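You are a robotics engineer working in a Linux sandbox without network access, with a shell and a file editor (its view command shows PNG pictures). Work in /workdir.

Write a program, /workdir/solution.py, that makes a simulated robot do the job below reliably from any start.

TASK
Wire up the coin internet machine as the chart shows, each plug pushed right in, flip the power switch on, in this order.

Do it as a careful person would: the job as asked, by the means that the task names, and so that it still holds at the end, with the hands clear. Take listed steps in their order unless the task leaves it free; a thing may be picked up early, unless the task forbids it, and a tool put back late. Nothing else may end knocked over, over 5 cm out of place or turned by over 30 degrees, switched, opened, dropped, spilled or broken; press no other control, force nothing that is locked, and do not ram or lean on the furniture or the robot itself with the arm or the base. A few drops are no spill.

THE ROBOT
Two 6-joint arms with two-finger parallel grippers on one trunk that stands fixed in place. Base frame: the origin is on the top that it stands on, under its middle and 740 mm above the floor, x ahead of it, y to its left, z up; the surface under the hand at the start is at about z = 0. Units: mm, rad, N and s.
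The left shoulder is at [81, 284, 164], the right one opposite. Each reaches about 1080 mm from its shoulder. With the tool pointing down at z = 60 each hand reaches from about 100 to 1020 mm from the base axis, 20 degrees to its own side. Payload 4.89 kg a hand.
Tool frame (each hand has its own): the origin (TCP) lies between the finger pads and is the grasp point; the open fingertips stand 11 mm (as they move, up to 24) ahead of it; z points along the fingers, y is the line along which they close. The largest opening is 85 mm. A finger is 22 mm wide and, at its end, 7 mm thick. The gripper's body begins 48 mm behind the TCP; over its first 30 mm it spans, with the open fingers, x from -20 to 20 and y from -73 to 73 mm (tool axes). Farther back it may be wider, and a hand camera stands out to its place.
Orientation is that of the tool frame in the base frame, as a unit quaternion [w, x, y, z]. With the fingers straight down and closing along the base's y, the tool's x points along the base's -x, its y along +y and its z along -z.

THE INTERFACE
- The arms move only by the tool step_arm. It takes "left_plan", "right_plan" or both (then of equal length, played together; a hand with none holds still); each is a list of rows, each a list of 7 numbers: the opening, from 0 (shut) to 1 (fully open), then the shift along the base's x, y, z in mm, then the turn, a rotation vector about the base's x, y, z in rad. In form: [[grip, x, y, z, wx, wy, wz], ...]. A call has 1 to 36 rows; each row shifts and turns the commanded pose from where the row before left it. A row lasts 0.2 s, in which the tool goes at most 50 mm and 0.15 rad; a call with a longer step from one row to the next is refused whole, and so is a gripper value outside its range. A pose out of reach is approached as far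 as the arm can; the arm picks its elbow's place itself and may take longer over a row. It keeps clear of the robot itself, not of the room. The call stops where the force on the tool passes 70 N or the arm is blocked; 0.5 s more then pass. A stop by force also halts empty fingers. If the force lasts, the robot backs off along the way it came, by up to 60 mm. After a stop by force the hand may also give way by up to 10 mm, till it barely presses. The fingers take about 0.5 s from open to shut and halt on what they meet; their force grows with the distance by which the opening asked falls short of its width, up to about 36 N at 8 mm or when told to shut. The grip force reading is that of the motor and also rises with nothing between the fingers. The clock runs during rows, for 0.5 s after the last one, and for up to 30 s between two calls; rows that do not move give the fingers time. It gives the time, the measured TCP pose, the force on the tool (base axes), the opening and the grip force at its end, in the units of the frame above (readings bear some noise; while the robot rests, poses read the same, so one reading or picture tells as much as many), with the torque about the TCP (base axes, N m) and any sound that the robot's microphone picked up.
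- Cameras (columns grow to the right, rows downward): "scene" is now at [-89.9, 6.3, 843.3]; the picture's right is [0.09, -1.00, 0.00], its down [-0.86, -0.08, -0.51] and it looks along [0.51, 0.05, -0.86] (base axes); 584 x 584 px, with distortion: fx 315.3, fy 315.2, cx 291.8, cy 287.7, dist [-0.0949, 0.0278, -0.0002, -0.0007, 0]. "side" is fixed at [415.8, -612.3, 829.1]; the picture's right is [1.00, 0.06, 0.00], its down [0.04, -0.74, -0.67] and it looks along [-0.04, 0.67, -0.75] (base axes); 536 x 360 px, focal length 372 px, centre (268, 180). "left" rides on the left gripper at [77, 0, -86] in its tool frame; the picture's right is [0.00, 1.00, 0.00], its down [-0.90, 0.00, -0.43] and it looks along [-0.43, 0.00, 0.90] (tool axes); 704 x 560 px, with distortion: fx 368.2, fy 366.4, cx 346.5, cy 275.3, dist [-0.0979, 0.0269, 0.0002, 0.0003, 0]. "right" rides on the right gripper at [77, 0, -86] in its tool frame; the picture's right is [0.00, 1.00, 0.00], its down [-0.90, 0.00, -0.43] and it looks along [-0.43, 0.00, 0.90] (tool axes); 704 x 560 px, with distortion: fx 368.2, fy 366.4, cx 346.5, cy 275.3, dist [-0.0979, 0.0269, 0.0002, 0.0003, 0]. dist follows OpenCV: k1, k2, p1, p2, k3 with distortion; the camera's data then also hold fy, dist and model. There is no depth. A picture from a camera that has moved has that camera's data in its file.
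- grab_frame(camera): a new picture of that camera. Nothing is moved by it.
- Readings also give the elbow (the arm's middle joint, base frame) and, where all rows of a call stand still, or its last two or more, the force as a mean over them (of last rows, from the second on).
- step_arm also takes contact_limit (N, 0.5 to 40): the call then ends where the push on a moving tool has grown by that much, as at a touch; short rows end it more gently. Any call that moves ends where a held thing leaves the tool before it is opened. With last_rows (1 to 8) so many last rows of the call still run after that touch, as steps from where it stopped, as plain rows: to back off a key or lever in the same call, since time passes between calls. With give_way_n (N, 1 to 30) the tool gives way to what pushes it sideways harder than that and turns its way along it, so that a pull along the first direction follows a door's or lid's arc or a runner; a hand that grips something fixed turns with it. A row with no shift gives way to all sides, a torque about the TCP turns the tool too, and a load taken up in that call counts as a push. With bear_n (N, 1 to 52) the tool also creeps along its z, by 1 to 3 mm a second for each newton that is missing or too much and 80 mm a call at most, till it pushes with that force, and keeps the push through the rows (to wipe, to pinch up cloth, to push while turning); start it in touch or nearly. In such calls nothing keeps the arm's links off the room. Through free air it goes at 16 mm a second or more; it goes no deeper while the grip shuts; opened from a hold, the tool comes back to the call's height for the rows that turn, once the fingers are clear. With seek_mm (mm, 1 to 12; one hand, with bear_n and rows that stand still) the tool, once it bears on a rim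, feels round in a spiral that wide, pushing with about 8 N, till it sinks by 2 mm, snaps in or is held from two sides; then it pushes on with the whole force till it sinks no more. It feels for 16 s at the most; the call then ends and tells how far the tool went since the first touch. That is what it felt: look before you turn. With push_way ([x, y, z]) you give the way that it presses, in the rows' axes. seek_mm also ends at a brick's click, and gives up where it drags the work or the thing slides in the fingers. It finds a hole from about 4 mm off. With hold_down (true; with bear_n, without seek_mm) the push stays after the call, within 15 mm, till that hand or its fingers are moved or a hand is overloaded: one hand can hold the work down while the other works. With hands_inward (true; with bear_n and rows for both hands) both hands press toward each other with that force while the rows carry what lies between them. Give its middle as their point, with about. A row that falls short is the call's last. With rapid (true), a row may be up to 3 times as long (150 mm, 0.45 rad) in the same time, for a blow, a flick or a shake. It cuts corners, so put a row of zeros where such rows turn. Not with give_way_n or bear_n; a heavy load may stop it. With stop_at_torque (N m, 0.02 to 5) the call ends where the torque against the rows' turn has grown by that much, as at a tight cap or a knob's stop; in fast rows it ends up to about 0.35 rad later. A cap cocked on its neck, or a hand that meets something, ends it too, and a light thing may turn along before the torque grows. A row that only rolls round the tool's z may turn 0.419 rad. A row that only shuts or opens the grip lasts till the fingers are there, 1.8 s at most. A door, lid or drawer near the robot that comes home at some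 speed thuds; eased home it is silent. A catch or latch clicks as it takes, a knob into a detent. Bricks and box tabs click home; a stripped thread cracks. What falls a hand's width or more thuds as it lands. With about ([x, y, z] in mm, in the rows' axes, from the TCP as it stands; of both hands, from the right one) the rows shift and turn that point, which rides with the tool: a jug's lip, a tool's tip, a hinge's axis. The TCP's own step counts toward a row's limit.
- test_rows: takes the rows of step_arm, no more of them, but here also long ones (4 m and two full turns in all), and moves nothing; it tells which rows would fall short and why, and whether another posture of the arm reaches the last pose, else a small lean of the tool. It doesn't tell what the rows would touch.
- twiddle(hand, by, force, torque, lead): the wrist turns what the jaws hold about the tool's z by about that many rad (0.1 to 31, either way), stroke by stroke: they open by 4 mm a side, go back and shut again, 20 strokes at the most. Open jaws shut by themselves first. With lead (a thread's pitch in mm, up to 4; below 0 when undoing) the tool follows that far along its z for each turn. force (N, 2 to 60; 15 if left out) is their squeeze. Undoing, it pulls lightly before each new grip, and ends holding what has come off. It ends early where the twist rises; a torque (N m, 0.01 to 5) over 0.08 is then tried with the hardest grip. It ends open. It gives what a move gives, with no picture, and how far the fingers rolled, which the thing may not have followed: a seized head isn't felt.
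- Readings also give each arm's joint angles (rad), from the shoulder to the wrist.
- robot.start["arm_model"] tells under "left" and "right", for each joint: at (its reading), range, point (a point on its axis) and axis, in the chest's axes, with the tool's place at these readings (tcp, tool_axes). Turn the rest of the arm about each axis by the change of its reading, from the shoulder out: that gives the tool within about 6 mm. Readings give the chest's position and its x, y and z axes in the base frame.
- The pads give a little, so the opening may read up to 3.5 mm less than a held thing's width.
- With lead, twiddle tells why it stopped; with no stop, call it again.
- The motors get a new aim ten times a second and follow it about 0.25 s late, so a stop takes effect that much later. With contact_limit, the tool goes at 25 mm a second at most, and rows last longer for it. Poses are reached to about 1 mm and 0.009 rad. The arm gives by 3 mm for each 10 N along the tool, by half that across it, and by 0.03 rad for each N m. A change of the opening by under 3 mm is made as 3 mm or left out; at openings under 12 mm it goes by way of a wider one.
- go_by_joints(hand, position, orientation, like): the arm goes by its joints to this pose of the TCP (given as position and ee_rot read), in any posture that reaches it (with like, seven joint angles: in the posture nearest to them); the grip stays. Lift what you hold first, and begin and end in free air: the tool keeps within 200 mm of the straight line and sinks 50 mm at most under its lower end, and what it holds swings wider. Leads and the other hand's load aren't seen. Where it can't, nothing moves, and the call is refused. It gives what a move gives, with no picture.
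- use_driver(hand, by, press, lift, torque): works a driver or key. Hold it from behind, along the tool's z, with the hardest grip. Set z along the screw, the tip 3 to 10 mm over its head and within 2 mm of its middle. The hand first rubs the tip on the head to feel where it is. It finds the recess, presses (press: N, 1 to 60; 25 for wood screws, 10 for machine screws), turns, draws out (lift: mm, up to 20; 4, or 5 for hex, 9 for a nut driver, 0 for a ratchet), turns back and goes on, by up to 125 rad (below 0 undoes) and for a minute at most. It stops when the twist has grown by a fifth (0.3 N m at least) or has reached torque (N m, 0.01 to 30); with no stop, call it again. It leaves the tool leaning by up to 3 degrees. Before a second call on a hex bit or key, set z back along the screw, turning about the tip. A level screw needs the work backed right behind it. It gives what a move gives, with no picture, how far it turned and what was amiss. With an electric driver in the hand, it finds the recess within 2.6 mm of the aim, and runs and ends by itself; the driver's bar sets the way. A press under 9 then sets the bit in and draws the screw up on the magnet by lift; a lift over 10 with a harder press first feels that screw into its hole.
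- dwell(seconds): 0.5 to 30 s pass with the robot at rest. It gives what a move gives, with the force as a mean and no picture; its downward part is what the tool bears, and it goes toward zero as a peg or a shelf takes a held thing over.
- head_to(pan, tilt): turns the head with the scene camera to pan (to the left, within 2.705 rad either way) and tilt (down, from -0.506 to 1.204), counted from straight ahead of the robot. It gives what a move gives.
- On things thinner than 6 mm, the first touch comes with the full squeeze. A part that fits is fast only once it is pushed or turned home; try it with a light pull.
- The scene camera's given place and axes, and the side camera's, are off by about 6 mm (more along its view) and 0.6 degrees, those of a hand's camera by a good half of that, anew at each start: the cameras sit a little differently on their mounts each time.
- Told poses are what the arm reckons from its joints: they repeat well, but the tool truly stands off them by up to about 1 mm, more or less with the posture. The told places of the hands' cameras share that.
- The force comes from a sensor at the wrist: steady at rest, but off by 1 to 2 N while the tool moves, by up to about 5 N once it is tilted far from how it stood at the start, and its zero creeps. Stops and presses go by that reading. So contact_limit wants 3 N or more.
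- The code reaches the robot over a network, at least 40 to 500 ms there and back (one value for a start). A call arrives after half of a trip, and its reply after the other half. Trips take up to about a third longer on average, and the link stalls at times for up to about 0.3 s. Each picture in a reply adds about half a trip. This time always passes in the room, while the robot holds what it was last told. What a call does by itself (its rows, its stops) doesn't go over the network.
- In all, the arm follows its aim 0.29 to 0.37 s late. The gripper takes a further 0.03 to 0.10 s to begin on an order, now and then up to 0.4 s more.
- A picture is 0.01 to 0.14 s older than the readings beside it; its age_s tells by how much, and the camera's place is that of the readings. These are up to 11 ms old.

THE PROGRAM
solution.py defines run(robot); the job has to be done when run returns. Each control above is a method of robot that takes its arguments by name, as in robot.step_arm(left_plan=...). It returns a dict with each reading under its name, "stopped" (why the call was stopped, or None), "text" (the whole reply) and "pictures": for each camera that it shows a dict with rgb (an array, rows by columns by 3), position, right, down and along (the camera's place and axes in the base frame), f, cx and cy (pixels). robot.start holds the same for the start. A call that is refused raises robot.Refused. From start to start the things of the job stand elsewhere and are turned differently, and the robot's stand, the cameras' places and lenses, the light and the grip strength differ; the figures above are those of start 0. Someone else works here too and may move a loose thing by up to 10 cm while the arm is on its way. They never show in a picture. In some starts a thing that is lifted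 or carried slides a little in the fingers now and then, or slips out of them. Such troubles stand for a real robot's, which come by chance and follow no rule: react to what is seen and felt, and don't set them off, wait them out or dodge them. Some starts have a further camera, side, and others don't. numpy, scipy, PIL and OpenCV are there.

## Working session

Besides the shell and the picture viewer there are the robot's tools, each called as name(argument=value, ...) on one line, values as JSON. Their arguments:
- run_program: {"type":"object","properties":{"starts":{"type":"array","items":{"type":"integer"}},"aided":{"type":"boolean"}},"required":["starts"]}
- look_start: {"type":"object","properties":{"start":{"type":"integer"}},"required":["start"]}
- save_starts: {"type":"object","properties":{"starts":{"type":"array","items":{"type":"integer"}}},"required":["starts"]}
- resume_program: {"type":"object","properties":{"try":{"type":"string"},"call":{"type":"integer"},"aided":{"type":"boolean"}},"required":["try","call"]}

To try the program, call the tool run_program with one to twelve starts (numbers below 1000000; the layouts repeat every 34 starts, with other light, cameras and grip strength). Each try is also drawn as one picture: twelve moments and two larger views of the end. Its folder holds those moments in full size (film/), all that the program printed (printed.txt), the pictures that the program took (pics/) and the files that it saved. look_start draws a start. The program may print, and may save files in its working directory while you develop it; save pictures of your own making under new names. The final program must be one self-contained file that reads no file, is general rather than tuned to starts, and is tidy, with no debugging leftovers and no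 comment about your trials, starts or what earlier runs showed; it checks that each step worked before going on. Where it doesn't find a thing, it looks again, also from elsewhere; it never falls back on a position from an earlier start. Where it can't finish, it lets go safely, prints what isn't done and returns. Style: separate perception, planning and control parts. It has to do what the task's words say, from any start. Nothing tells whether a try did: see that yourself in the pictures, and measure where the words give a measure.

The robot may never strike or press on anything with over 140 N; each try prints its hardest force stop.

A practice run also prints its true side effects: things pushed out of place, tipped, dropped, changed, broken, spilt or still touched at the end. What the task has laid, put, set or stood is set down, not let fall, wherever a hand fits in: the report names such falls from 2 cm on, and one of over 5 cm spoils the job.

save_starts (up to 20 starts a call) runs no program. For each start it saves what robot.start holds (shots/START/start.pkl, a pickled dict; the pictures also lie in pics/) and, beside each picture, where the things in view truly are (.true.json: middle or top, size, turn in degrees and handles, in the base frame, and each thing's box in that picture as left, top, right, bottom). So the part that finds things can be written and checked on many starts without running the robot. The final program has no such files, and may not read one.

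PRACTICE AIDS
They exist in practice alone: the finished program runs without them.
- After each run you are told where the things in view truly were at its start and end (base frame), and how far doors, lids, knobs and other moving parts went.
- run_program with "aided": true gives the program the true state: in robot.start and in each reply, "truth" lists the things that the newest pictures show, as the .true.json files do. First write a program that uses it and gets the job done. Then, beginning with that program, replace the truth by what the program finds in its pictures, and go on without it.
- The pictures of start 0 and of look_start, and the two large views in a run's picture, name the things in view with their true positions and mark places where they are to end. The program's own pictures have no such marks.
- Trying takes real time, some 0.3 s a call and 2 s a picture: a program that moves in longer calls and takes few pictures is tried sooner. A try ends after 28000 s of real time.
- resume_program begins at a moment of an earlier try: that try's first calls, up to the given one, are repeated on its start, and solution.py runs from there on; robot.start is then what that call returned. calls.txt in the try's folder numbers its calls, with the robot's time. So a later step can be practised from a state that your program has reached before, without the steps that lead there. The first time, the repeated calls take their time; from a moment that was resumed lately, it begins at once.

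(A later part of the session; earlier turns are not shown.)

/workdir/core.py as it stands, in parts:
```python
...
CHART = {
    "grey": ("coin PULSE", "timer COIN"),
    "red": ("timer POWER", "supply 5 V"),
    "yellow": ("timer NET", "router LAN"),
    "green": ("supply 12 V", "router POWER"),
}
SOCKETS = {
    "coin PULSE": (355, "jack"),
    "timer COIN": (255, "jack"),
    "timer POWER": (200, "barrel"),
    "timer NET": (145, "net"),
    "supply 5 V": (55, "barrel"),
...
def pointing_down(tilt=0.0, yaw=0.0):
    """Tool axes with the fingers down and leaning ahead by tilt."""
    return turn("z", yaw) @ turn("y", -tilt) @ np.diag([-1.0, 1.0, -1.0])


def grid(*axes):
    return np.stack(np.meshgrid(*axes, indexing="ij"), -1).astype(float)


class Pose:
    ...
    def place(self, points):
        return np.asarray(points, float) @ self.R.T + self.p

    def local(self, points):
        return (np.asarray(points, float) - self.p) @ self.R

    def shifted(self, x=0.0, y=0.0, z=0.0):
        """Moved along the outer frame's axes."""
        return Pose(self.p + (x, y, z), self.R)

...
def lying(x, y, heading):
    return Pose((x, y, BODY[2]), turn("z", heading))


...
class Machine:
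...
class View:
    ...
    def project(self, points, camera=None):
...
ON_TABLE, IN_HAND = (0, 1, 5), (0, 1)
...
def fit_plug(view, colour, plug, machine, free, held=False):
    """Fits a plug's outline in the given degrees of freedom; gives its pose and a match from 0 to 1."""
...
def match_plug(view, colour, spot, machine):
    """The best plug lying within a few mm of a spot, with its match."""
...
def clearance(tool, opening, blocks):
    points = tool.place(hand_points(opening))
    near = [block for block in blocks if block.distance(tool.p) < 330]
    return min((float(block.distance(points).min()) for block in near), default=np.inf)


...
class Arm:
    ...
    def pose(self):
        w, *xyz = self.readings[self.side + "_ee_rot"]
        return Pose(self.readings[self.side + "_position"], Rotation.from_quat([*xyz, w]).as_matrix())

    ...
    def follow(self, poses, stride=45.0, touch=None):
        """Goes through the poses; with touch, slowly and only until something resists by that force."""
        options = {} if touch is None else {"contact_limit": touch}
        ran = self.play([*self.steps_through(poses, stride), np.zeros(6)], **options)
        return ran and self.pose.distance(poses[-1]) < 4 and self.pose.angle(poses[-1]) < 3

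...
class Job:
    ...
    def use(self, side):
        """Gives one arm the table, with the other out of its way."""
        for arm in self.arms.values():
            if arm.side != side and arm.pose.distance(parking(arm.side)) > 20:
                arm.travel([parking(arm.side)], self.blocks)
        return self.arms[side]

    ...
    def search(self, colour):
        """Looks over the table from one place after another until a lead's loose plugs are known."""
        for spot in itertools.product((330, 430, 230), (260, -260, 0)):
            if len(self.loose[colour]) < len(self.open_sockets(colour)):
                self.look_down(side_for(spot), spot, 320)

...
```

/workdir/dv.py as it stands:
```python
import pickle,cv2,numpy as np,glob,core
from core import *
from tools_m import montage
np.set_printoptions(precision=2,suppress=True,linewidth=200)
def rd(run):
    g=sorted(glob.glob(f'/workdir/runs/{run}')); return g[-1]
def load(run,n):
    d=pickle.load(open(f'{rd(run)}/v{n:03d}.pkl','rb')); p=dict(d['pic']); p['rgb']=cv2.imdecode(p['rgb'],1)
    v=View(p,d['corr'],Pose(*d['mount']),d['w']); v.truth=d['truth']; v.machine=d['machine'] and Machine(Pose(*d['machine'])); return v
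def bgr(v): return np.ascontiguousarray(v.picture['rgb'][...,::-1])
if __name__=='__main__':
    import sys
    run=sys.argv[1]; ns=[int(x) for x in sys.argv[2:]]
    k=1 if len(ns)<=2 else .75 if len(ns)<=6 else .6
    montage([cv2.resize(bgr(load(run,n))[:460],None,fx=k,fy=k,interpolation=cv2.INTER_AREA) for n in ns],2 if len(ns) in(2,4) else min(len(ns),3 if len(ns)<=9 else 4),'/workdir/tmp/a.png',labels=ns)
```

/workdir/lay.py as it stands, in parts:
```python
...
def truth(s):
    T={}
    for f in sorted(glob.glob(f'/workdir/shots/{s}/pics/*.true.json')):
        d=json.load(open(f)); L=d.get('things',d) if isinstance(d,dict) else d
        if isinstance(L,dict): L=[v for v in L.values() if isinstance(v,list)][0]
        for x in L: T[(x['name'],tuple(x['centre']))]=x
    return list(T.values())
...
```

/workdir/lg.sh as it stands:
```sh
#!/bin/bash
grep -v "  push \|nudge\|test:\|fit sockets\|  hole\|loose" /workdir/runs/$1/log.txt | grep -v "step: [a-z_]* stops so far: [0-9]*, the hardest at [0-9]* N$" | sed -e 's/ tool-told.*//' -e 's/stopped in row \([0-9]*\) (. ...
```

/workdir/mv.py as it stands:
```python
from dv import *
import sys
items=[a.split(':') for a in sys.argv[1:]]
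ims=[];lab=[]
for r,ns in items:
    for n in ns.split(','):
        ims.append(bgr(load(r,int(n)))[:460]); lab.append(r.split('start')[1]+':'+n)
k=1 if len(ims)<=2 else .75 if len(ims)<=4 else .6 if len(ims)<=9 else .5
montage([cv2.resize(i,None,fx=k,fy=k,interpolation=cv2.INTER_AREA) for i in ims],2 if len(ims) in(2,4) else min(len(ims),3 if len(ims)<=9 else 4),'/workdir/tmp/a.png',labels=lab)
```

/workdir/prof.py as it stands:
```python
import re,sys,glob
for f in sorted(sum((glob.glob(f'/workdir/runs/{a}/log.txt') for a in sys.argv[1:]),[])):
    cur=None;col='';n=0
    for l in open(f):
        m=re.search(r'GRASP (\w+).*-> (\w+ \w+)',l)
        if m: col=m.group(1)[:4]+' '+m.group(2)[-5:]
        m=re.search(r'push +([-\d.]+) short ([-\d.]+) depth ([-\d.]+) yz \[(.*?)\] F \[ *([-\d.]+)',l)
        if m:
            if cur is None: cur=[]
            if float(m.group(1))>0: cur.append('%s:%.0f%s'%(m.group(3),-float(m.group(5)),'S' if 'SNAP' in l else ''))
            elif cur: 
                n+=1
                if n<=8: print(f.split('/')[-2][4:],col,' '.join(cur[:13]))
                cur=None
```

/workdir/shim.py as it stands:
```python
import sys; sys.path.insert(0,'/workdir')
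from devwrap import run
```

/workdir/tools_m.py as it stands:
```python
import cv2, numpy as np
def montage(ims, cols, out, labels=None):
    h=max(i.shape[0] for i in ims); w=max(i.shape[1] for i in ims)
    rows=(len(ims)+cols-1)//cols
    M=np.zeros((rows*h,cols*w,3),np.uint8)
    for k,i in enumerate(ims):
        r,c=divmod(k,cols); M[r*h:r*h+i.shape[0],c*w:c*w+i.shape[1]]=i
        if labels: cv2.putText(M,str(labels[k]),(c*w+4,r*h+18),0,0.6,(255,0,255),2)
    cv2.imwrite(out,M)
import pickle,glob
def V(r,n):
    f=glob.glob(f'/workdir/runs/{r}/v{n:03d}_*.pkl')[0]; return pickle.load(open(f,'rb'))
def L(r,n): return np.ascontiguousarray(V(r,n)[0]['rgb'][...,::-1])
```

View /workdir/tmp/a.png

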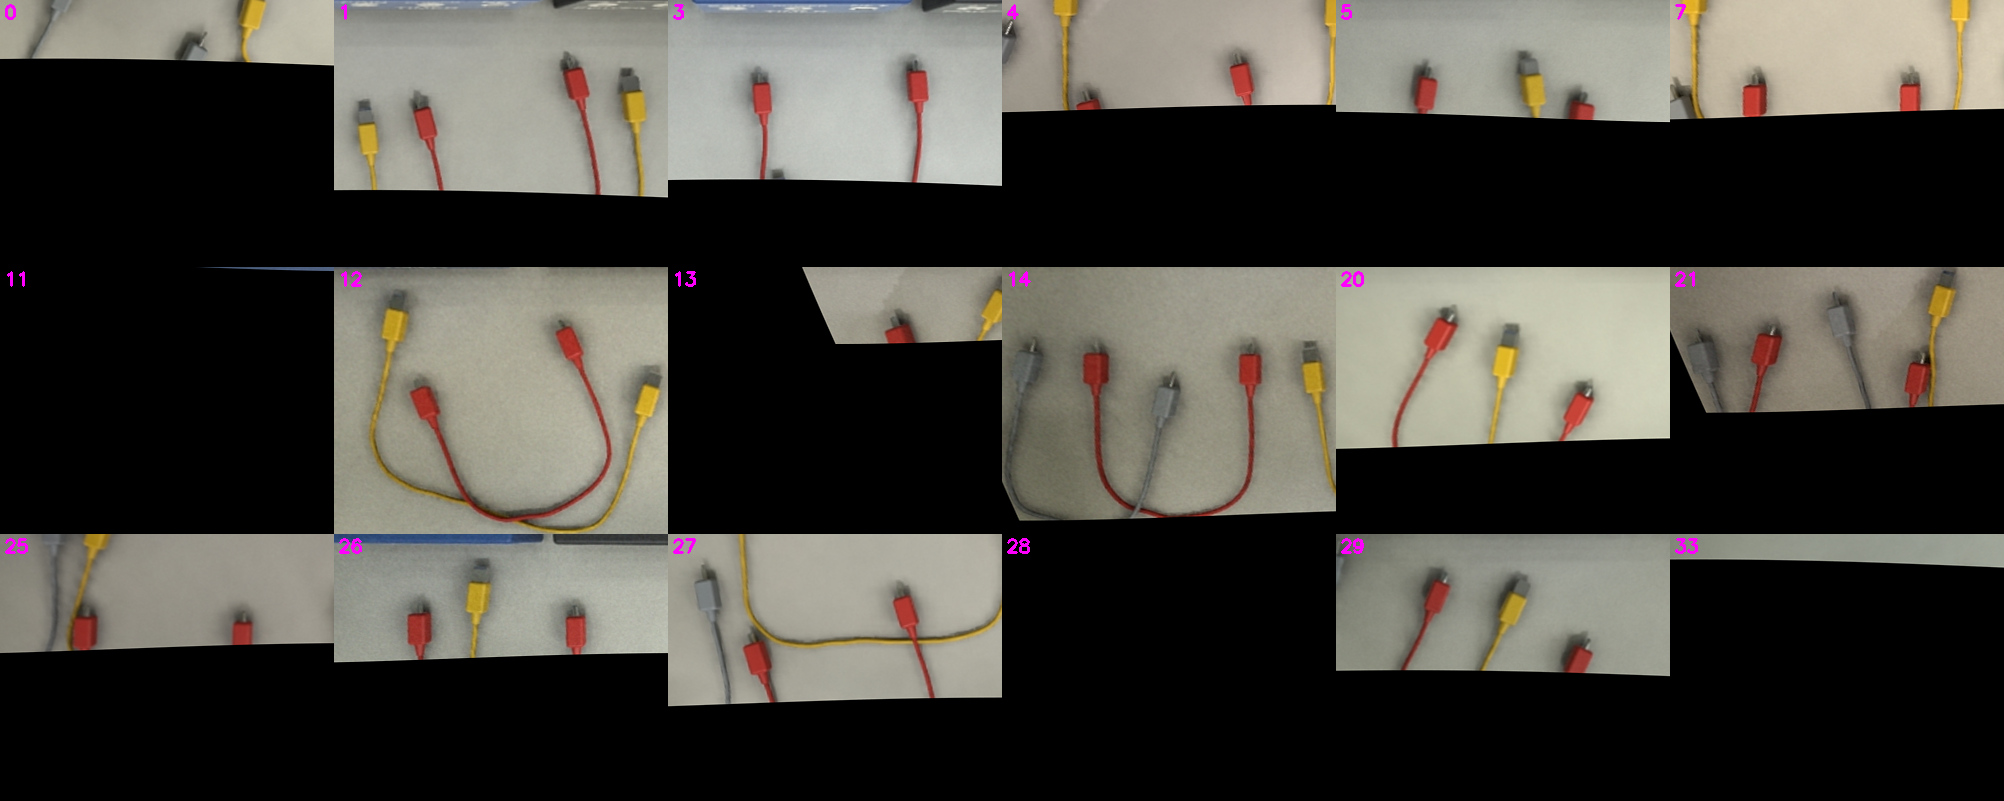

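```bash
cd /workdir && cat > t_cross.py <<'EOF'
from dv import *
import re
ims=[];lab=[]
for s in (0,4,7,10,12,14,21,25,28):
    run=f'010_start{s}'
    L=open(f'runs/{run}/log.txt').read().split('\n'); k=[i for i,l in enumerate(L) if 'loose' in l][0]
    n=int([re.search(r'view (\d+)',l).group(1) for l in L[:k] if ' view ' in l][-1])
    v=load(run,n); c=np.array([290,200,3.])
    g=grid(np.arange(150,-170,-.8),np.arange(240,-240,-.8),[0])[:,:,0]+c
    px=v.project(g).astype(np.float32)
    ims.append(cv2.remap(bgr(v),px[...,0],px[...,1],cv2.INTER_CUBIC)); lab.append(s)
montage(ims,3,'tmp/a.png',labels=lab)
EOF
python t_cross.py
```

```text
(no output)
```

View /workdir/tmp/a.png

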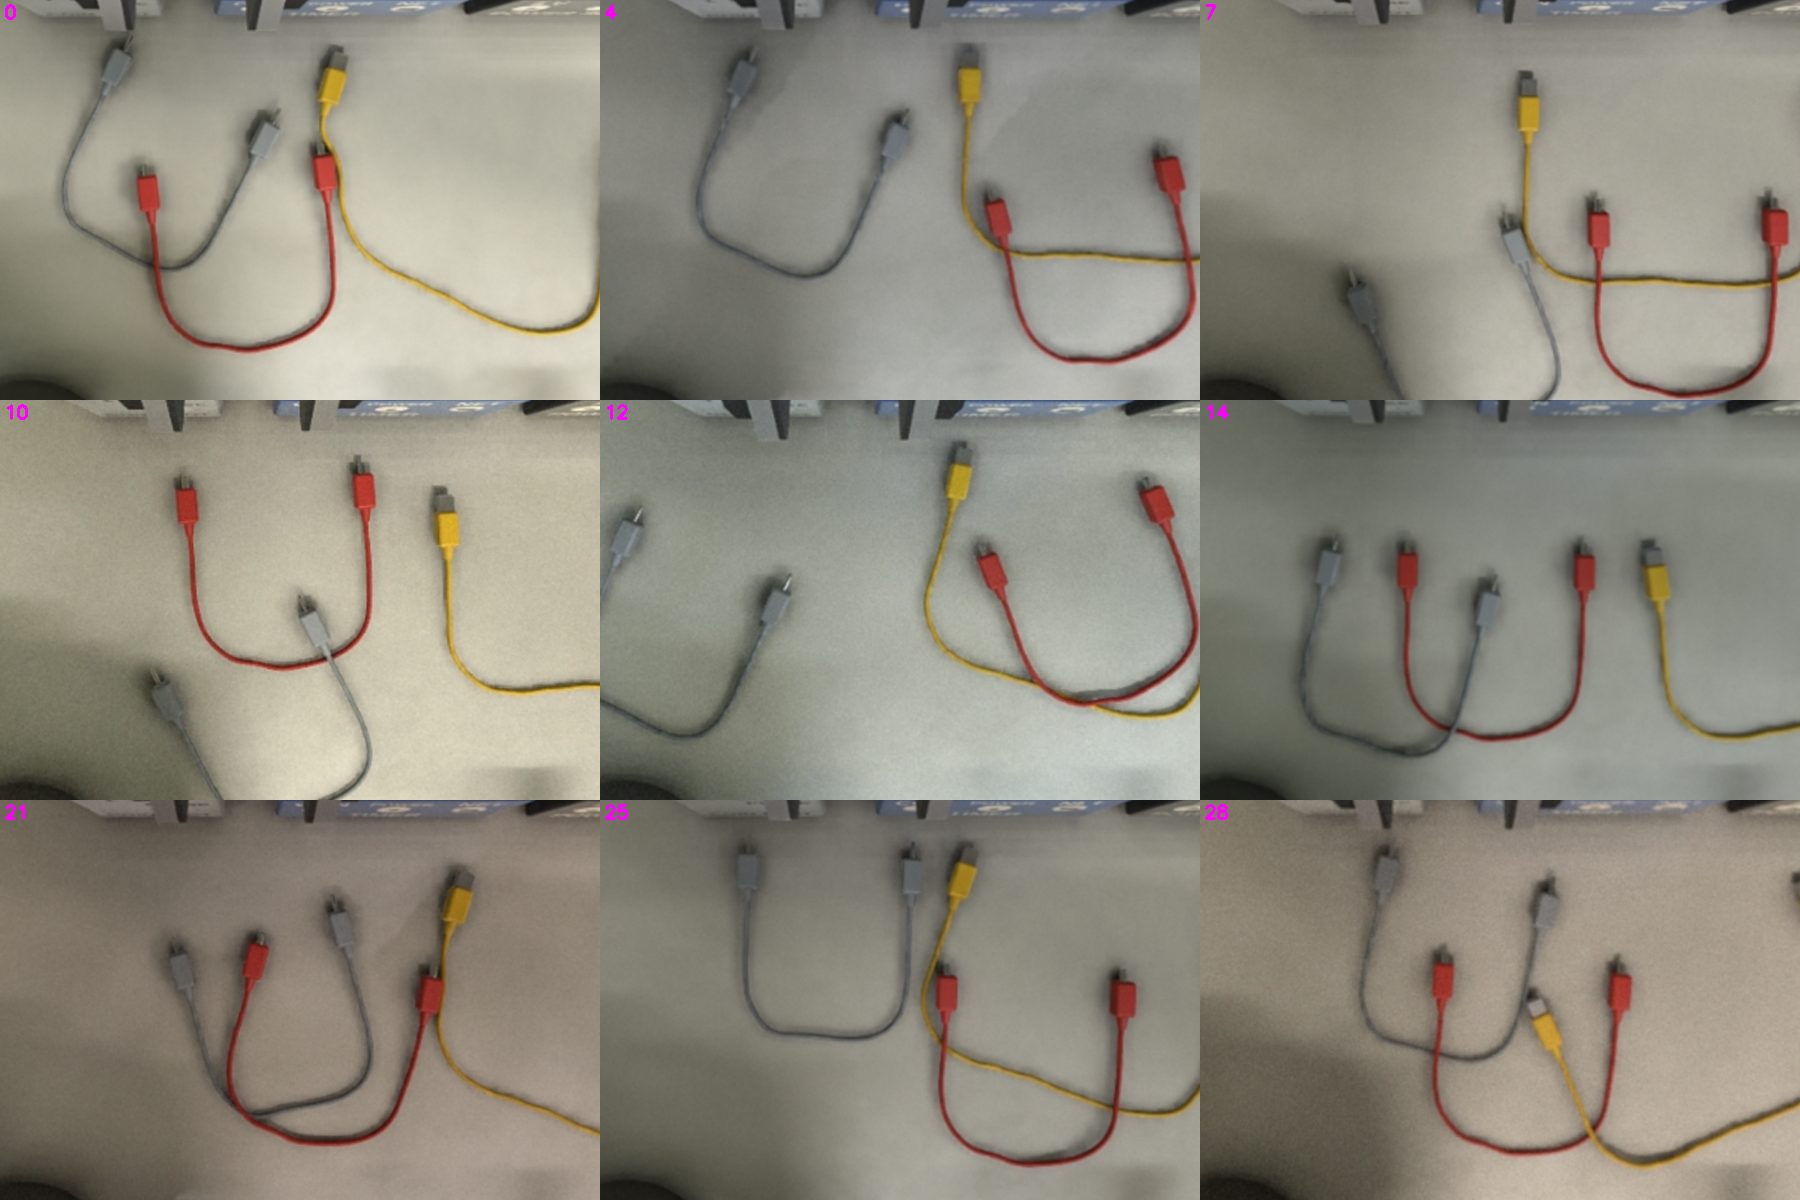

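```bash
cd /workdir && cat > t_stage.py <<'EOF'
from lay import *
for s in range(34):
    T=truth(s); sw=[x for x in T if x['name']=='power switch'][0]; m=Machine(Pose((sw['pivot'][0]-35,sw['pivot'][1],0)))
    out=[]
    for i,c in enumerate(CHART):
        P=[]
        for x in T:
            if x['name']==c+' plug' and all(np.linalg.norm(np.array(x['centre'])-p)>10 for p,_ in P): P.append((np.array(x['centre']),x['yaw']+90))
        P.sort(key=lambda p:-p[0][1])
        for k,(p,h) in enumerate(P):
            l=m.pose.local(p)
            for e in list(CHART)[:i]:
                a,b=(SOCKETS[n][0] for n in CHART[e])
                if b-40<l[1]<a+40 and l[0]>-185:
                    d=min((l[1]-a,l[1]-b),key=abs)
                    tag='LEG' if abs(d)<32 and l[0]>-115 else 'arc' if l[0]<=-115 else 'in' if b<l[1]<a else 'out'
                    out.append(f"{c[0]}{'LR'[k]}/{e[:4]} {tag}({-l[0]:.0f},{l[1]:.0f},h{h:.0f})")
    print(s,' '.join(out))
EOF
python t_stage.py
```

```text
0 rL/grey arc(141,337,h7) yL/red LEG(55,191,h-16) gL/yell in(93,-96,h2)
1 yL/grey arc(115,252,h7) gL/yell LEG(79,-173,h-18)
2 rR/grey LEG(58,262,h-8) yL/red in(64,149,h0) gL/yell arc(115,-147,h-36)
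3 rL/grey LEG(78,230,h4) yL/red arc(175,211,h9) gL/yell in(109,-64,h1)
4 yL/red LEG(53,210,h-2) gL/yell LEG(78,-167,h32)
5 rL/grey out(96,218,h-9) yL/red in(90,123,h8) gL/yell LEG(72,-158,h0)
6 rL/grey in(46,322,h-33) yL/red arc(142,145,h13)
7 yL/grey LEG(77,244,h-1) gL/yell arc(147,-57,h-5)
8 rL/grey LEG(112,324,h14) yL/red in(75,122,h5)
9 rL/grey arc(135,283,h-20) yL/red in(52,117,h-2) gL/yell LEG(68,-173,h30)
10 rL/grey LEG(71,353,h5) yL/red in(88,148,h3)
11 rL/grey LEG(80,339,h-18) yL/red in(49,161,h-19)
12 yL/grey out(51,219,h-12) yL/red LEG(51,219,h-12)
13 rL/grey arc(138,327,h20) yL/red in(57,108,h-30) gL/yell in(76,-82,h-13)
14 rL/grey arc(124,339,h-1) yL/red arc(131,142,h7) gL/yell arc(166,-85,h-24)
15 rL/grey arc(119,319,h1) yL/red in(114,127,h-12) gL/yell in(95,-35,h-27)
16 yL/red in(102,112,h4) gL/yell arc(154,-183,h25)
17 rL/grey arc(170,226,h5) yL/red in(90,143,h2) gL/yell out(98,-179,h13)
18 yL/red in(52,146,h-17) gL/yell LEG(101,-142,h-26)
19 rL/grey in(99,299,h-19) yL/grey arc(167,228,h11) yL/red arc(167,228,h11) gL/yell LEG(112,-154,h14)
20 yL/red in(104,129,h-12) gL/yell arc(158,-54,h6)
21 rL/grey arc(115,301,h-14) yL/red in(69,141,h-17)
22 yL/red in(108,109,h-3) gL/yell in(55,-90,h-5)
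23 rL/grey LEG(65,336,h-27) yL/red in(97,141,h1) gL/yell in(113,-45,h-29)
24 yL/red in(61,129,h-16) gL/yell LEG(76,-160,h-17)
25 rL/grey arc(141,229,h-2) yL/grey out(50,216,h-18) yL/red LEG(50,216,h-18) gL/yell out(54,-184,h34)
26 rL/grey LEG(78,224,h1) yL/red LEG(47,172,h-6)
27 yL/grey LEG(57,237,h3) yL/red out(57,237,h3) gL/yell arc(172,-58,h-34)
28 rL/grey arc(133,312,h-4) yL/grey arc(170,230,h24) yL/red arc(170,230,h24) gL/yell LEG(94,-156,h-15)
29 rL/grey in(62,300,h-22) yL/grey LEG(71,232,h-25) yL/red out(71,232,h-25) gL/yell out(60,-181,h-31)
30 yL/red in(77,136,h-10)
31 rL/grey LEG(94,282,h-33) yL/red in(81,166,h8) gL/yell arc(159,-28,h-8)
32 rL/grey LEG(60,340,h-9) yL/red in(99,130,h4) gL/yell arc(150,-82,h27)
33 rL/grey arc(138,319,h1) yL/red in(107,132,h-17) gL/yell in(61,-85,h-22)
```

```bash
cd /workdir && for s in 0 2 4 7 9 10 12 14 21 25 27 28; do echo "== $s"; ./lg.sh 010_start$s 260 | grep "GRASP\|PRINT" | sed -e 's/^ *[0-9.]* c//' -e 's/GRASP //; s/TRUE d\[[^]]*\] h-*[0-9]* //; s/PRINT Trying again:/  !!/; s/ slide / s/; s/ lean / l/; s/ gap / g/; s/ open / o/; s/cost [0-9.]* //; s/z\[.*//' | grep -v "DIRECT.* g1.8 .*tilt\(90\|89\|88\|87\)" | cut -c1-150 | head -14; done
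```

```text
== 0
50  red [286.2 321.4] 7 -> timer POWER ASIDE left SHIFT l-15 s-1.875 g1.8 o28.0  spot [333.  124.8] tilt89 
98    !! the grey plug is not where it was.
104   !! the grey plug is not where it was.
108 grey [326.5 228.9] -15 -> timer COIN  left SHIFT l0 s0.0 g1.8 o28.0  spot [352.8 229.8] tilt90 
121 grey [352.9 230. ] -0 -> timer COIN  left DIRECT l15 s-2 g1.8 o28.0  tilt84 
156 yellow [370.6 176.5] -15 -> timer NET ASIDE left SHIFT l0 s0.0 g1.8 o28.0  spot [363.   99.8] tilt90 
196 red [311.3 111.4] 14 -> supply 5 V  left DIRECT l15 s-2 g5.2 o28.0  tilt90 
234 yellow [403. -11.] -106 -> timer NET  left DRAG l0 s0 g-1.5 o22.0  site [-72.6 -69.4] spot [273.2  -0.4] tilt50 
242   !! the lead is held back.
244   !! the left arm stopped short.
248 yellow [393.   11.4] -74 -> timer NET  left DRAG l0 s0 g-1.5 o22.0  site [-60.  -28.3] spot [363.  109.8] tilt46 
263 yellow [398.2   2.1] -147 -> timer NET  left SHIFT l-30 s-3.75 g1.8 o28.0  spot [243.3 -60.4] tilt44 
288   !! the yellow plug has slid in the fingers.
325 yellow [257.  -15.5] 127 -> timer NET  left SHIFT l0 s0.0 g5.2 o28.0  spot [273.2  -0.4] tilt90 
== 2
35  red [370.2 195.8] -8 -> supply 5 V ASIDE left SHIFT l0 s0.0 g1.8 o28.0  spot [334.4 129. ] tilt90 
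51  red [375.  309.1] 7 -> timer POWER ASIDE left SHIFT l0 s0.0 g1.8 o28.0  spot [324.4  34. ] tilt90 
57    !! the fingers meet something beside the plug.
61  red [375.8 309.1] 7 -> timer POWER ASIDE left SHIFT l0 s0.0 g1.8 o28.0  spot [324.4  34. ] tilt90 
67    !! the fingers meet something beside the plug.
71  red [375.3 309.3] 8 -> timer POWER ASIDE left DRAG l0 s0 g-1.5 o22.0  site [-33.4  -1.2] spot [324.4  34. ] tilt90 
116 grey [293.2 333. ] -34 -> timer COIN  left SHIFT l0 s0.0 g1.8 o28.0  spot [344.4 239. ] tilt90 
196 yellow [357.8  -7.7] -6 -> timer NET ASIDE left SHIFT l0 s0.0 g1.8 o28.0  spot [364.4  49. ] tilt90 
233 red [318.7  27.9] -62 -> timer POWER  left DRAG l0 s0 g-1.5 o22.0  site [-18.8 -53.8] spot [324.4   4. ] tilt90 
245 red [338.3  40.1] -7 -> timer POWER  left DIRECT l15 s-7 g5.2 o28.0  tilt90 
307 green [ 314.4 -211.6] -35 -> supply 12 V ASIDE right SHIFT l0 s0.0 g1.8 o28.0  spot [ 344.7 -104.6] tilt90 
530 green [ 214.  -345.1] -88 -> router POWER  right SHIFT l42 s5.25 g1.8 o28.0  spot [ 224.7 -119.7] tilt90 
602 PRINT The machine is wired up and switched on.
== 4
78    !! the lead is held back.
117 yellow [371.6 145.8] -2 -> timer NET ASIDE left SHIFT l0 s0.0 g1.8 o28.0  spot [362.2  70.5] tilt90 
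130 red [270.6 109.2] 4 -> timer POWER  left DIRECT l15 s-2 g5.2 o28.0  tilt90 
192 green [ 349.1 -232.2] 33 -> supply 12 V ASIDE right SHIFT l0 s0.0 g1.8 o28.0  spot [ 352.1 -145.5] tilt90 
313 green [ 433.  -364.6] -44 -> router POWER  right DRAG l30 s0 g-1.5 o22.0  site [-58.  -1.] spot [ 262.  -110.7] tilt90 
383 PRINT The machine is wired up and switched on.
== 7
35  yellow [349.8 178.1] -1 -> timer NET ASIDE left SHIFT l0 s0.0 g1.8 o28.0  spot [364.5  69.4] tilt90 
162 grey [206.4 312.9] 75 -> coin PULSE  left SHIFT l30 s3.75 g1.8 o28.0  spot [294.5  69.4] tilt90 
175 grey [297.3  81.8] -5 -> coin PULSE  left SHIFT l0 s0.0 g1.8 o22.0  spot [314.5  69.4] tilt96 
189 grey [308.8  75.6] -3 -> coin PULSE  left DIRECT l15 s-2 g5.2 o28.0  tilt95 
223   !! the grey plug does not go into coin PULSE.
230 grey [239.1 108. ] -84 -> coin PULSE  left SHIFT l0 s15.0 g5.2 o22.0  spot [254.5  49.3] tilt63 
246 grey [292.1 103.3] -47 -> coin PULSE  left DIRECT l15 s-7 g1.8 o28.0  tilt77 
280 red [262.3 120.7] 0 -> timer POWER  left DIRECT l15 s-2 g5.2 o28.0  tilt90 
340 green [ 281.5 -122.6] -5 -> supply 12 V ASIDE right SHIFT l0 s0.0 g1.8 o28.0  spot [ 334.5 -115.1] tilt90 
496 green [ 266.7 -309.2] -46 -> router POWER  right SHIFT l-15 s-1.875 g1.8 o28.0  spot [ 364.7 -300.1] tilt90 
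623 PRINT The machine is wired up and switched on.
== 9
35  red [243.  168.4] -19 -> timer POWER ASIDE left SHIFT l0 s0.0 g5.2 o28.0  spot [223.2 125.2] tilt90 
48  grey [381.2 191.9] 31 -> timer COIN  left DRAG l15 s0 g-1.5 o22.0  site [-44.6   2.1] spot [313.2 120.2] tilt90 
112 grey [312.3 302.5] 28 -> coin PULSE  left DIRECT l5 s-7 g5.2 o28.0  tilt90 
124   !! the grey plug has slid in the fingers.
153 grey [313.2 301.5] 28 -> coin PULSE  left SHIFT l0 s0.0 g1.8 o28.0  spot [313.2 200.2] tilt90 
261 green [ 311.3 -288.6] 30 -> supply 12 V ASIDE right SHIFT l0 s0.0 g1.8 o28.0  spot [ 314.5 -185.5] tilt90 
452 green [ 367.  -399.2] -43 -> router POWER  right DRAG l0 s0 g-1.5 o22.0  site [-82.5  -2.4] spot [ 314.5 -190.5] tilt90 
527 PRINT The machine is wired up and switched on.
== 10
35  red [356.2 289.9] 5 -> timer POWER ASIDE left SHIFT l0 s0.0 g1.8 o28.0  spot [213.3 115.3] tilt90 
204 grey [206.6 305.8] 67 -> coin PULSE  left SHIFT l42 s5.25 g1.8 o28.0  spot [273.7  30.6] tilt90 
417 green [ 379.1 -363.4] -53 -> router POWER  right DIRECT l20 s-2 g5.2 o28.0  tilt90 
475 PRINT The machine is wired up and switched on.
== 12
35  yellow [374.3 155.3] -12 -> timer NET ASIDE left SHIFT l0 s0.0 g1.8 o28.0  spot [362.7  70.4] tilt90 
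90  grey [275.8 299.2] -23 -> timer COIN  left SHIFT l-15 s-1.875 g1.8 o28.0  spot [322.7 200.4] tilt90 
157 grey [328.6 400. ] 48 -> coin PULSE  left DIRECT l5 s-7 g5.2 o28.0  tilt90 
253   !! no grasp reaches the yellow plug.
373 green [ 406.7 -349.7] -45 -> router POWER  right DRAG l15 s0 g-1.5 o22.0  site [-46.2  -0.1] spot [ 251.9 -139.7] tilt90 
444 PRINT The machine is wired up and switched on.
== 14
35  red [304.6 273.5] -0 -> timer POWER ASIDE left SHIFT l0 s0.0 g1.8 o28.0  spot [364.4 123.4] tilt90 
48  grey [296.2 184.4] -8 -> timer COIN  left DIRECT l15 s-2 g5.2 o28.0  tilt90 
110 grey [309.6 332.4] 27 -> coin PULSE  left SHIFT l0 s0.0 g1.8 o28.0  spot [363.9 328.4] tilt90 
161 yellow [294.9  75.5] 8 -> timer NET ASIDE left SHIFT l0 s-8.0 g1.8 o28.0  spot [334.6  58.3] tilt90 
174 red [413.  109.9] -100 -> supply 5 V  left DRAG l0 s0 g-1.5 o22.0  site [  -5.4 -104.2] spot [364.4 108.4] tilt65 
181   !! the fingers do not close on the red cord alone.
185 red [413.  109.7] -100 -> supply 5 V  left DRAG l0 s0 g-1.5 o22.0  site [  -6.  -103.8] spot [364.4 118.4] tilt65 
192   !! the fingers do not close on the red cord alone.
196 red [412.8 109.8] -99 -> supply 5 V  left DRAG l0 s0 g-1.5 o22.0  site [  -7.6 -102.2] spot [364.4 118.4] tilt65 
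203   !! the fingers do not close on the red cord alone.
207 red [413.  109.4] -100 -> supply 5 V  left DRAG l0 s0 g-1.5 o22.0  site [  -6.1 -102.2] spot [364.4 108.4] tilt65 
214   !! the fingers do not close on the red cord alone.
218 red [413.2 109.6] -101 -> supply 5 V  left DRAG l0 s0 g-1.5 o22.0  site [ -16.6 -103.9] spot [364.4 128.4] tilt65 
233 yellow [375.1   1.5] -15 -> timer NET ASIDE left SHIFT l0 s0.0 g1.8 o28.0  spot [274.8 -31.8] tilt90 
== 21
35  red [312.5 236.4] -14 -> timer POWER ASIDE left SHIFT l0 s0.0 g1.8 o28.0  spot [362.7 126. ] tilt90 
48  grey [337.6 168. ] 15 -> timer COIN  left SHIFT l-15 s13.125 g5.2 o28.0  spot [352.7 191. ] tilt90 
117 grey [304.5 295.4] 8 -> coin PULSE  left SHIFT l0 s0.0 g1.8 o28.0  spot [362.7 281. ] tilt90 
164 red [339.6 138.1] -50 -> timer POWER  left DIRECT l15 s-2 g1.8 o28.0  tilt83 
195   !! the red plug does not go into timer POWER.
202 red [334.1 145.2] -50 -> timer POWER  left DIRECT l15 s-2 g1.8 o28.0  tilt85 
233 red [286.3  98.5] -12 -> supply 5 V  left DIRECT l15 s-2 g5.2 o28.0  tilt90 
379 green [ 253.  -285.1] 39 -> supply 12 V  right SHIFT l-15 s-1.875 g1.8 o28.0  spot [ 243.2 -134.3] tilt90 
479 PRINT The machine is wired up and switched on.
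== 25
35  yellow [375.2 152.4] -17 -> timer NET ASIDE left SHIFT l0 s0.0 g1.8 o22.0  spot [363.2  70.1] tilt90 
114 red [305.1 126.7] -17 -> timer POWER  left DIRECT l15 s-2 g5.2 o28.0  tilt90 
286 green [ 433.1 -365.5] -47 -> router POWER  right DRAG l15 s0 g-1.5 o22.0  site [-77.8  -2.7] spot [272.8 -90.7] tilt90 
357 PRINT The machine is wired up and switched on.
== 27
35  yellow [369.5 172.6] 3 -> timer NET ASIDE left SHIFT l0 s0.0 g1.8 o28.0  spot [364.   70.3] tilt90 
121 grey [265.2 326.4] 45 -> coin PULSE  left SHIFT l-15 s-1.875 g1.8 o28.0  spot [363.3 320.3] tilt90 
132   !! the lead is held back.
178 grey [267.1 326.4] 47 -> coin PULSE  left SHIFT l-15 s-1.875 g1.8 o28.0  spot [363.2 340.3] tilt90 
189   !! the lead is held back.
295 grey [267.7 326.7] 50 -> coin PULSE  left DRAG l-15 s0 g-1.5 o22.0  site [-32.6  -0.3] spot [363.4 290.3] tilt90 
577 green [ 155.6 -278.4] -84 -> router POWER  right SHIFT l30 s3.75 g1.8 o28.0  spot [194.9 -79.8] tilt90 
647 PRINT The machine is wired up and switched on.
== 28
35  red [296.8 245.5] -4 -> timer POWER ASIDE left SHIFT l0 s0.0 g1.8 o28.0  spot [344.9 103.8] tilt89 
113 red [329.8 117.8] -41 -> timer POWER  left SHIFT l0 s8.0 g1.8 o22.0  spot [344.9 103.8] tilt85 
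126 red [337.8 110.5] -42 -> timer POWER  left DIRECT l10 s-2 g1.8 o22.0  tilt86 
189 green [ 335.  -220.4] -15 -> supply 12 V ASIDE right SHIFT l0 s0.0 g1.8 o28.0  spot [ 354.5 -144.4] tilt90 
204 yellow [297.3  76.4] -16 -> timer NET  left SHIFT l0 s8.0 g1.8 o28.0  spot [334.9  78.8] tilt89 
214   !! the lead is held back.
364 green [ 291.8 -367.8] -71 -> router POWER  right SHIFT l-15 s-1.875 g1.8 o28.0  spot [ 364.5 -279.4] tilt90 
434 PRINT The machine is wired up and switched on.
```

```bash
cd /workdir && grep -n "" runs/010_start2/log.txt | sed -n '/c51 /,/c72 /p' | grep -v "test:" | cut -c1-420 | head -16; sed -n '50,58p' runs/010_start2/calls.txt | cut -c1-400; echo; grep -n "" runs/010_start27/log.txt | sed -n '/c121 /,/c133 /p' | grep -v "test:" | cut -c1-330 | head; python mv.py 010_start2:14,15 010_start27:21,22
```

```text
32:  74.3 c51  GRASP red [375.  309.1] 7 -> timer POWER ASIDE left plug to free spot lean 0 slide 0.0 gap 1.8 open 28.0  cost 6.0 site [0. 0.] spot [324.4  34. ] TRUE d[0.1 0.8 0. ] h-0 tilt90 z[0.0, 14.0]
33:  78.8 c53  view 15 left [375.  308.5  95.4] w 27.7 tool-told [-0.4 -0.1 -0. ]
34:  82.2 c55     step: left_ stopped in row 2 (left hand): the force on the tool changed by as much as was asked; the commanded pose now lies on the row's line, as far along as the tool got
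35:  85.7 c57  PRINT Trying again: the fingers meet something beside the plug.
36:  87.9 c60  view 16 left [418.2 328.8 235. ] w 28.1 tool-told [0.1 0.1 0.7]
37:  87.9 c60    loose grey [366. 441.] -35 ; grey [294. 332.] -34 ; red [376. 309.] 7 ; red [337. 129.] -16 ; yell [363.  83.] -1 ; yell [ 362. -158.] -1
38:  87.9 c61  GRASP red [375.8 309.1] 7 -> timer POWER ASIDE left plug to free spot lean 0 slide 0.0 gap 1.8 open 28.0  cost 10.5 site [0. 0.] spot [324.4  34. ] TRUE d[-0.7  1.   0. ] h-0 tilt90 z[0.0, 14.0]
39:  91.5 c63  view 17 left [375.7 309.5  94.7] w 28.1 tool-told [ 0.4 -0.1  0.3]
40:  94.9 c65     step: left_ stopped in row 3 (left hand): the force on the tool changed by as much as was asked; the commanded pose now lies on the row's line, as far along as the tool got
41:  98.3 c67  PRINT Trying again: the fingers meet something beside the plug.
42: 101.6 c70  view 18 left [459.3 283.9 234.6] w 28.1 tool-told [ 0.2 -0.   0.5]
43: 101.6 c70    loose grey [294. 332.] -34 ; grey [366. 441.] -35 ; red [375. 309.] 8 ; red [337. 129.] -17 ; yell [362.  83.] -1 ; yell [ 362. -158.] -1
44: 101.6 c71  GRASP red [375.3 309.3] 8 -> timer POWER ASIDE left cord to free spot lean 0 slide 0 gap -1.5 open 22.0  cost 12.7 site [-33.4  -1.2] spot [324.4  34. ] TRUE d[-0.2  0.8  0. ] h-1 tilt90 z[0.0, 14.0]
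45: 110.4 c74     step: left_ stopped in row 7 (left hand): the force on the tool changed by as much as was asked; the commanded pose now lies on the row's line, as far along as the tool got
46: 113.2 c76    took red w 5.9 plug in tool [-33.4  -2.9  18.5] F [ 0.  -0.1 -0.2] z 25.6
47: 126.2 c77     step: left_ stopped in row 18 (left hand): the force on the tool changed by as much as was asked; the commanded pose now lies on the row's line, as far along as the tool got
50 74.7 s grab_frame
51 75.9 s test_rows
52 78.8 s step_arm
53 79.1 s grab_frame
54 80.9 s step_arm
55 82.2 s step_arm
56 83.7 s step_arm
57 85.7 s step_arm
58 86.0 s test_rows

99: 115.4 c121 GRASP grey [265.2 326.4] 45 -> coin PULSE  left plug to free spot lean -15 slide -1.875 gap 1.8 open 28.0  cost 6.8 site [0. 0.] spot [363.3 320.3] TRUE d[ 0.4 -0.2  0. ] h0 tilt90 z[0.0, 14.0]
100: 128.7 c123 view 18 left [276.7 337.6  94.6] w 28.0 tool-told [ 0.5 -0.6  0.2]
101: 134.2 c127 view 19 left [269.1 329.   27.7] w 16.0 tool-told [ 0.7 -0.7  0.3]
102: 134.2 c127   held fit grey d [0.3 0.4 0. ] q0.77 TRUE d[ 0.1  1.4 -0. ] h1 tilt90 z[0.0, 14.0]
103: 134.2 c127   took grey w 16.0 plug in tool [-1.3  0.4 21.4] F [ 0.3 -0.4  0.8] z 27.7
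104: 143.2 c128    step: left_ stopped in row 13 (left hand): the force on the tool changed by as much as was asked; the commanded pose now lies on the row's line, as far along as the tool got
105: 155.8 c132 PRINT Trying again: the lead is held back.
106: 158.2 c135 view 20 left [308.2 346.5 234.7] w 28.0 tool-told [ 0.1 -0.   0.5]
107: 158.2 c135   loose grey [267. 326.] 47 ; red [228. 155.] 17 ; red [270.  21.] 18 ; yell [371.  80.] -36 ; yell [383. -67.] 3 ; gree [ 258. -123.] -34
150: 158.2 c178 GRASP grey [267.1 326.4] 47 -> coin PULSE  left plug to free spot lean -15 slide -1.875 gap 1.8 open 28.0  cost 11.2 site [0. 0.] spot [363.2 340.3] TRUE d[1.2 0.4 0. ] h1 tilt90 z[0.0, 14.0]
```

View /workdir/tmp/a.png

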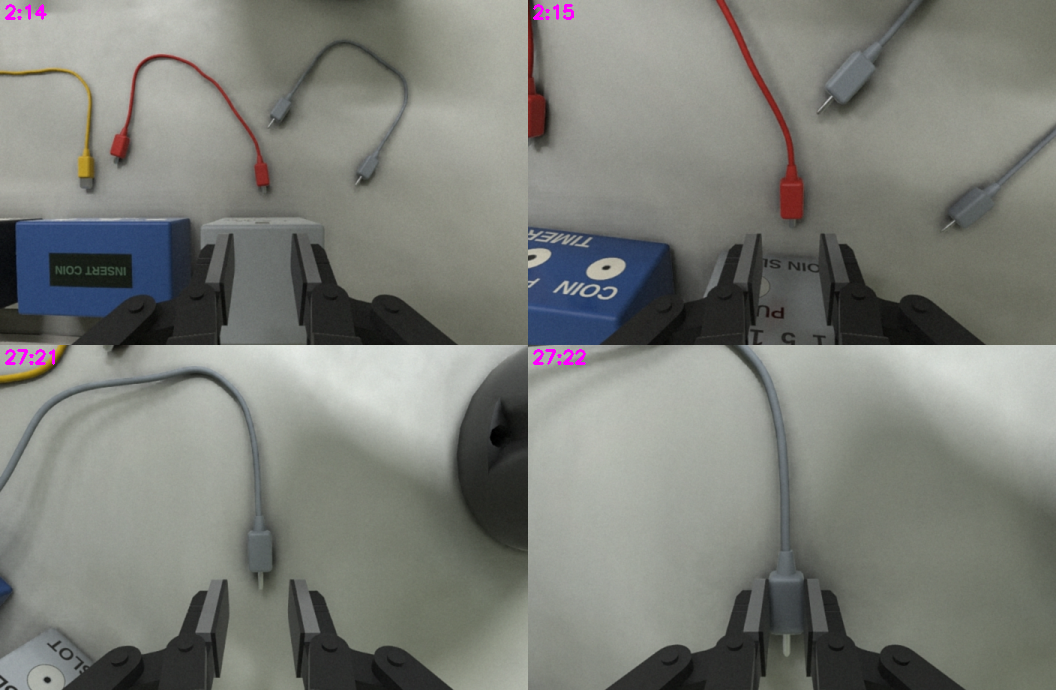

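```bash
cd /workdir && cat > solution.py <<'EOF'
import sys; sys.path.insert(0,'/workdir')
from core import *
np.set_printoptions(precision=1,suppress=True)
def run(robot):
    sw=[x for x in robot.start['truth'] if x['name']=='power switch'][0]
    m=Machine(Pose((sw['pivot'][0]-35,sw['pivot'][1],0))); print(m.pose.p)
    job=Job(robot); job.machine=m; arm=job.use('left')
    for yaw,ds in((0,(24,30,36,42,48,54,60,66)),(25,(42,54,66,78)),(-25,(42,54,66,78)),(60,(60,75,90)),(-60,(60,75,90))):
        out=[]
        for d in ds:
            top=Pose(m.pose.place((-d,375,150)),pointing_down(0,yaw))
            if yaw or d<30: top=top.shifted(z=15)
            arm.follow([top])
            low=Pose(m.pose.place((-d,375,27)),pointing_down(0,yaw))
            ok=arm.follow([low],stride=6,touch=4)
            out.append('%d:%s(%s)'%(d,'free' if ok else '%.0f'%(140-arm.pose.p[2]),'' if ok else '%.0f'%clearance(arm.pose,28.0,job.blocks)))
            if yaw==0 and d==54:
                import cv2
                for c in('side','scene'):
                    try: cv2.imwrite(c+'_probe.png',np.asarray(robot.grab_frame(camera=c)['pictures'][c]['rgb'])[...,::-1])
                    except Exception as e: print(e)
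            arm.follow([top])
        print(yaw,' '.join(out))
EOF
```

```text
(no output)
```

run_program(starts=[24], aided=true)

```text
start 24: the program ran to its end; ended at 210 s after 70 calls; force stops 1, the hardest at 70 N; side effects: none; picture: runs/012_start24/film.png
truly, at the start (base frame, mm): grey lead middle [163.0, 280.0, 3.0]; grey plug middle [275.0, 296.0, 7.0], turned -117.0 degrees; grey plug middle [216.0, 180.0, 7.0], turned -117.0 degrees; red lead middle [193.0, -24.0, 4.0]; red plug middle [283.0, 48.0, 7.0], turned -88.0 degrees; red plug middle [287.0, -92.0, 7.0], turned -88.0 degrees; yellow lead middle [234.0, -123.0, 3.0]; yellow plug middle [367.0, -36.0, 7.0], turned -106.0 degrees; yellow plug middle [301.0, -267.0, 7.0], turned -106.0 degrees; green lead middle [232.0, -388.0, 3.0]; green plug middle [352.0, -325.0, 7.0], turned -107.0 degrees; green plug middle [298.0, -507.0, 7.0], turned -107.0 degrees; power switch middle [463.0, -157.0, 100.0], turned to -25.0 degrees (shut -25.0, open 25.0); wiring chart middle [676.0, -27.0, 163.0], turned -91.0 degrees
truly, at the end (base frame, mm): grey lead middle [163.0, 280.0, 3.0]; grey plug middle [275.0, 296.0, 7.0], turned -117.0 degrees; grey plug middle [216.0, 180.0, 7.0], turned -117.0 degrees; red lead middle [193.0, -24.0, 4.0]; red plug middle [283.0, 48.0, 7.0], turned -88.0 degrees; red plug middle [287.0, -92.0, 7.0], turned -88.0 degrees; yellow lead middle [234.0, -123.0, 3.0]; yellow plug middle [367.0, -36.0, 7.0], turned -106.0 degrees; yellow plug middle [301.0, -267.0, 7.0], turned -106.0 degrees; green lead middle [232.0, -388.0, 3.0]; green plug middle [352.0, -325.0, 7.0], turned -107.0 degrees; green plug middle [298.0, -507.0,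 7.0], turned -107.0 degrees; power switch middle [463.0, -157.0, 100.0], turned to -25.0 degrees (shut -25.0, open 25.0); wiring chart middle [676.0, -27.0, 163.0], turned -91.0 degrees
truly, parts that move: power switch turns from -25 (shut) to 25 (open) degrees: -25 at the start, -25 to -25 on the way, -25 at the end
[ 428. -165.    0.]
0 24:93(-15) 30:93(-9) 36:94(-2) 42:94(3) 48:93(8) 54:free() 60:free() 66:free()
25 42:93(-10) 54:94(3) 66:free() 78:free()
-25 42:94(-10) 54:94(3) 66:free() 78:free()
60 60:77(-9) 75:free() 90:free()
-60 60:78(-9) 75:free() 90:free()
```

```bash
cd /workdir && cp shim.py solution.py && python prof.py 010_start21 | cut -c1-210; python prof.py 010_start7 | cut -c1-210; python - <<'EOF'
from dv import *
for n in(19,21):
    v=load('010_start0',n); p=lying(326.9,228.8,-14)
    for r in (match_plug(v,'grey',p.p,v.machine),fit_plug(v,'grey',p,v.machine,ON_TABLE)):
        print(n,r[0] and (r[0].p,r[0].heading),r[1])
EOF
```

```text
start21 grey  COIN 0.8:-0 3.0:1 4.1:3 5.3:7 8.2:5 8.8:9 9.3:13 10.0:17 10.6:22 14.4:15S 15.1:19 15.2:27 15.1:33
start21 grey PULSE 0.7:0 1.6:4 3.7:4 4.8:7 7.6:5 8.1:8 9.1:14 9.8:18 12.1:17 14.1:18S 14.3:24 14.4:27 14.4:33
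start21 red POWER 0.7:0 2.5:3 2.9:5 4.0:8 4.7:14 5.1:18 5.5:22 6.1:28 6.1:32 6.4:36 7.3:40 10.7:37 10.9:40
start21 red POWER 1.0:0 2.1:4 3.3:7 3.9:11 4.9:13 5.7:18 6.0:23 6.3:27 6.4:31 9.5:27S 9.8:33 10.6:37 12.8:38
start21 red ply 5 1.1:2 1.7:4 2.6:8 3.3:11 4.3:13 5.1:19 5.6:22 6.2:25 10.1:19S 10.2:25 10.2:31
start21 yell r NET 0.7:0 2.3:3 3.3:4 5.6:3 6.3:8 7.1:12 7.7:13 8.6:18 12.1:15S 12.6:19 12.4:26 12.4:29
start21 yell r LAN 0.3:0 2.3:2 3.9:3 6.1:3 7.1:6 7.9:8 9.9:9 11.2:9 12.7:12S 12.7:17 12.6:23 12.7:29
start21 gree ly 12 0.7:-0 1.5:3 2.9:6 4.2:9 4.5:14 4.9:18 5.5:22 6.1:26 9.8:21S 9.9:28 9.9:34
start7 grey  COIN 0.8:-0 2.5:1 3.7:3 4.8:7 7.7:6 8.5:9 9.1:13 9.8:18 13.1:14S 14.5:14 14.4:18 14.5:26 14.5:32
start7 grey PULSE 1.7:0 4.1:0 5.5:0 5.7:6 5.7:14 5.6:20 5.7:27 5.8:30 5.7:36 5.7:42 5.8:48 6.4:51 7.7:52
start7 grey PULSE 0.8:0 2.9:0 4.9:0 7.1:0 8.9:0 11.1:0 11.4:5 11.5:10 11.4:16 14.0:15 14.1:24 14.0:28
start7 red POWER 0.6:3 2.0:4 3.3:6 4.5:9 5.2:12 6.1:16 9.2:11S 10.4:14 10.3:22 10.2:29
start7 red ply 5 0.9:-0 1.9:2 3.0:5 3.7:9 5.0:11 5.3:14 6.1:18 6.7:22 10.4:17S 10.6:24 10.6:30
start7 yell r LAN 0.8:1 2.6:1 4.0:3 6.0:4 7.4:4 8.3:9 9.2:10 11.4:10 13.5:10S 13.8:16 13.7:23 13.7:29
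start7 yell r NET 0.3:0 1.8:3 3.1:6 3.6:8 6.2:7 7.2:11 7.7:14 8.7:18 12.6:14S 12.6:20 12.6:26 12.6:33
start7 gree ly 12 1.1:0 2.2:3 3.2:7 4.0:9 5.2:12 5.8:16 6.3:20 9.3:17S 10.7:19 10.6:26 10.7:32
19 (array([327.61, 229.17,   7.  ]), 164.9993272680896) 0.8503032355369559
19 (array([327.93, 229.06,   7.  ]), -15.223895101038543) 0.8837596301822807
21 (array([327.47, 228.96,   7.  ]), 164.73538780519462) 0.8746719667090079
21 (array([327.73, 228.9 ,   7.  ]), -15.14244745690908) 0.9044133609158762
```

```bash
cd /workdir && sed -n '199,204p' runs/010_start0/calls.txt; cat > solution.py <<'EOF'
import numpy as np
def run(robot):
    print(robot.start['left_position'],robot.start['left_gripper_width'])
    for w in (25,22,19,16,13,0):
        r=robot.step_arm(left_plan=[[w/85,0,0,0,0,0,0]]*2)
        print(w,r['left_gripper_width'],r['left_grip_force'],r['left_contact_force'],r['left_position'],r['stopped'])
EOF
```

```text
199 314.8 s step_arm
200 317.2 s step_arm
201 319.7 s step_arm
202 320.0 s grab_frame
203 328.6 s step_arm
204 328.9 s grab_frame
```

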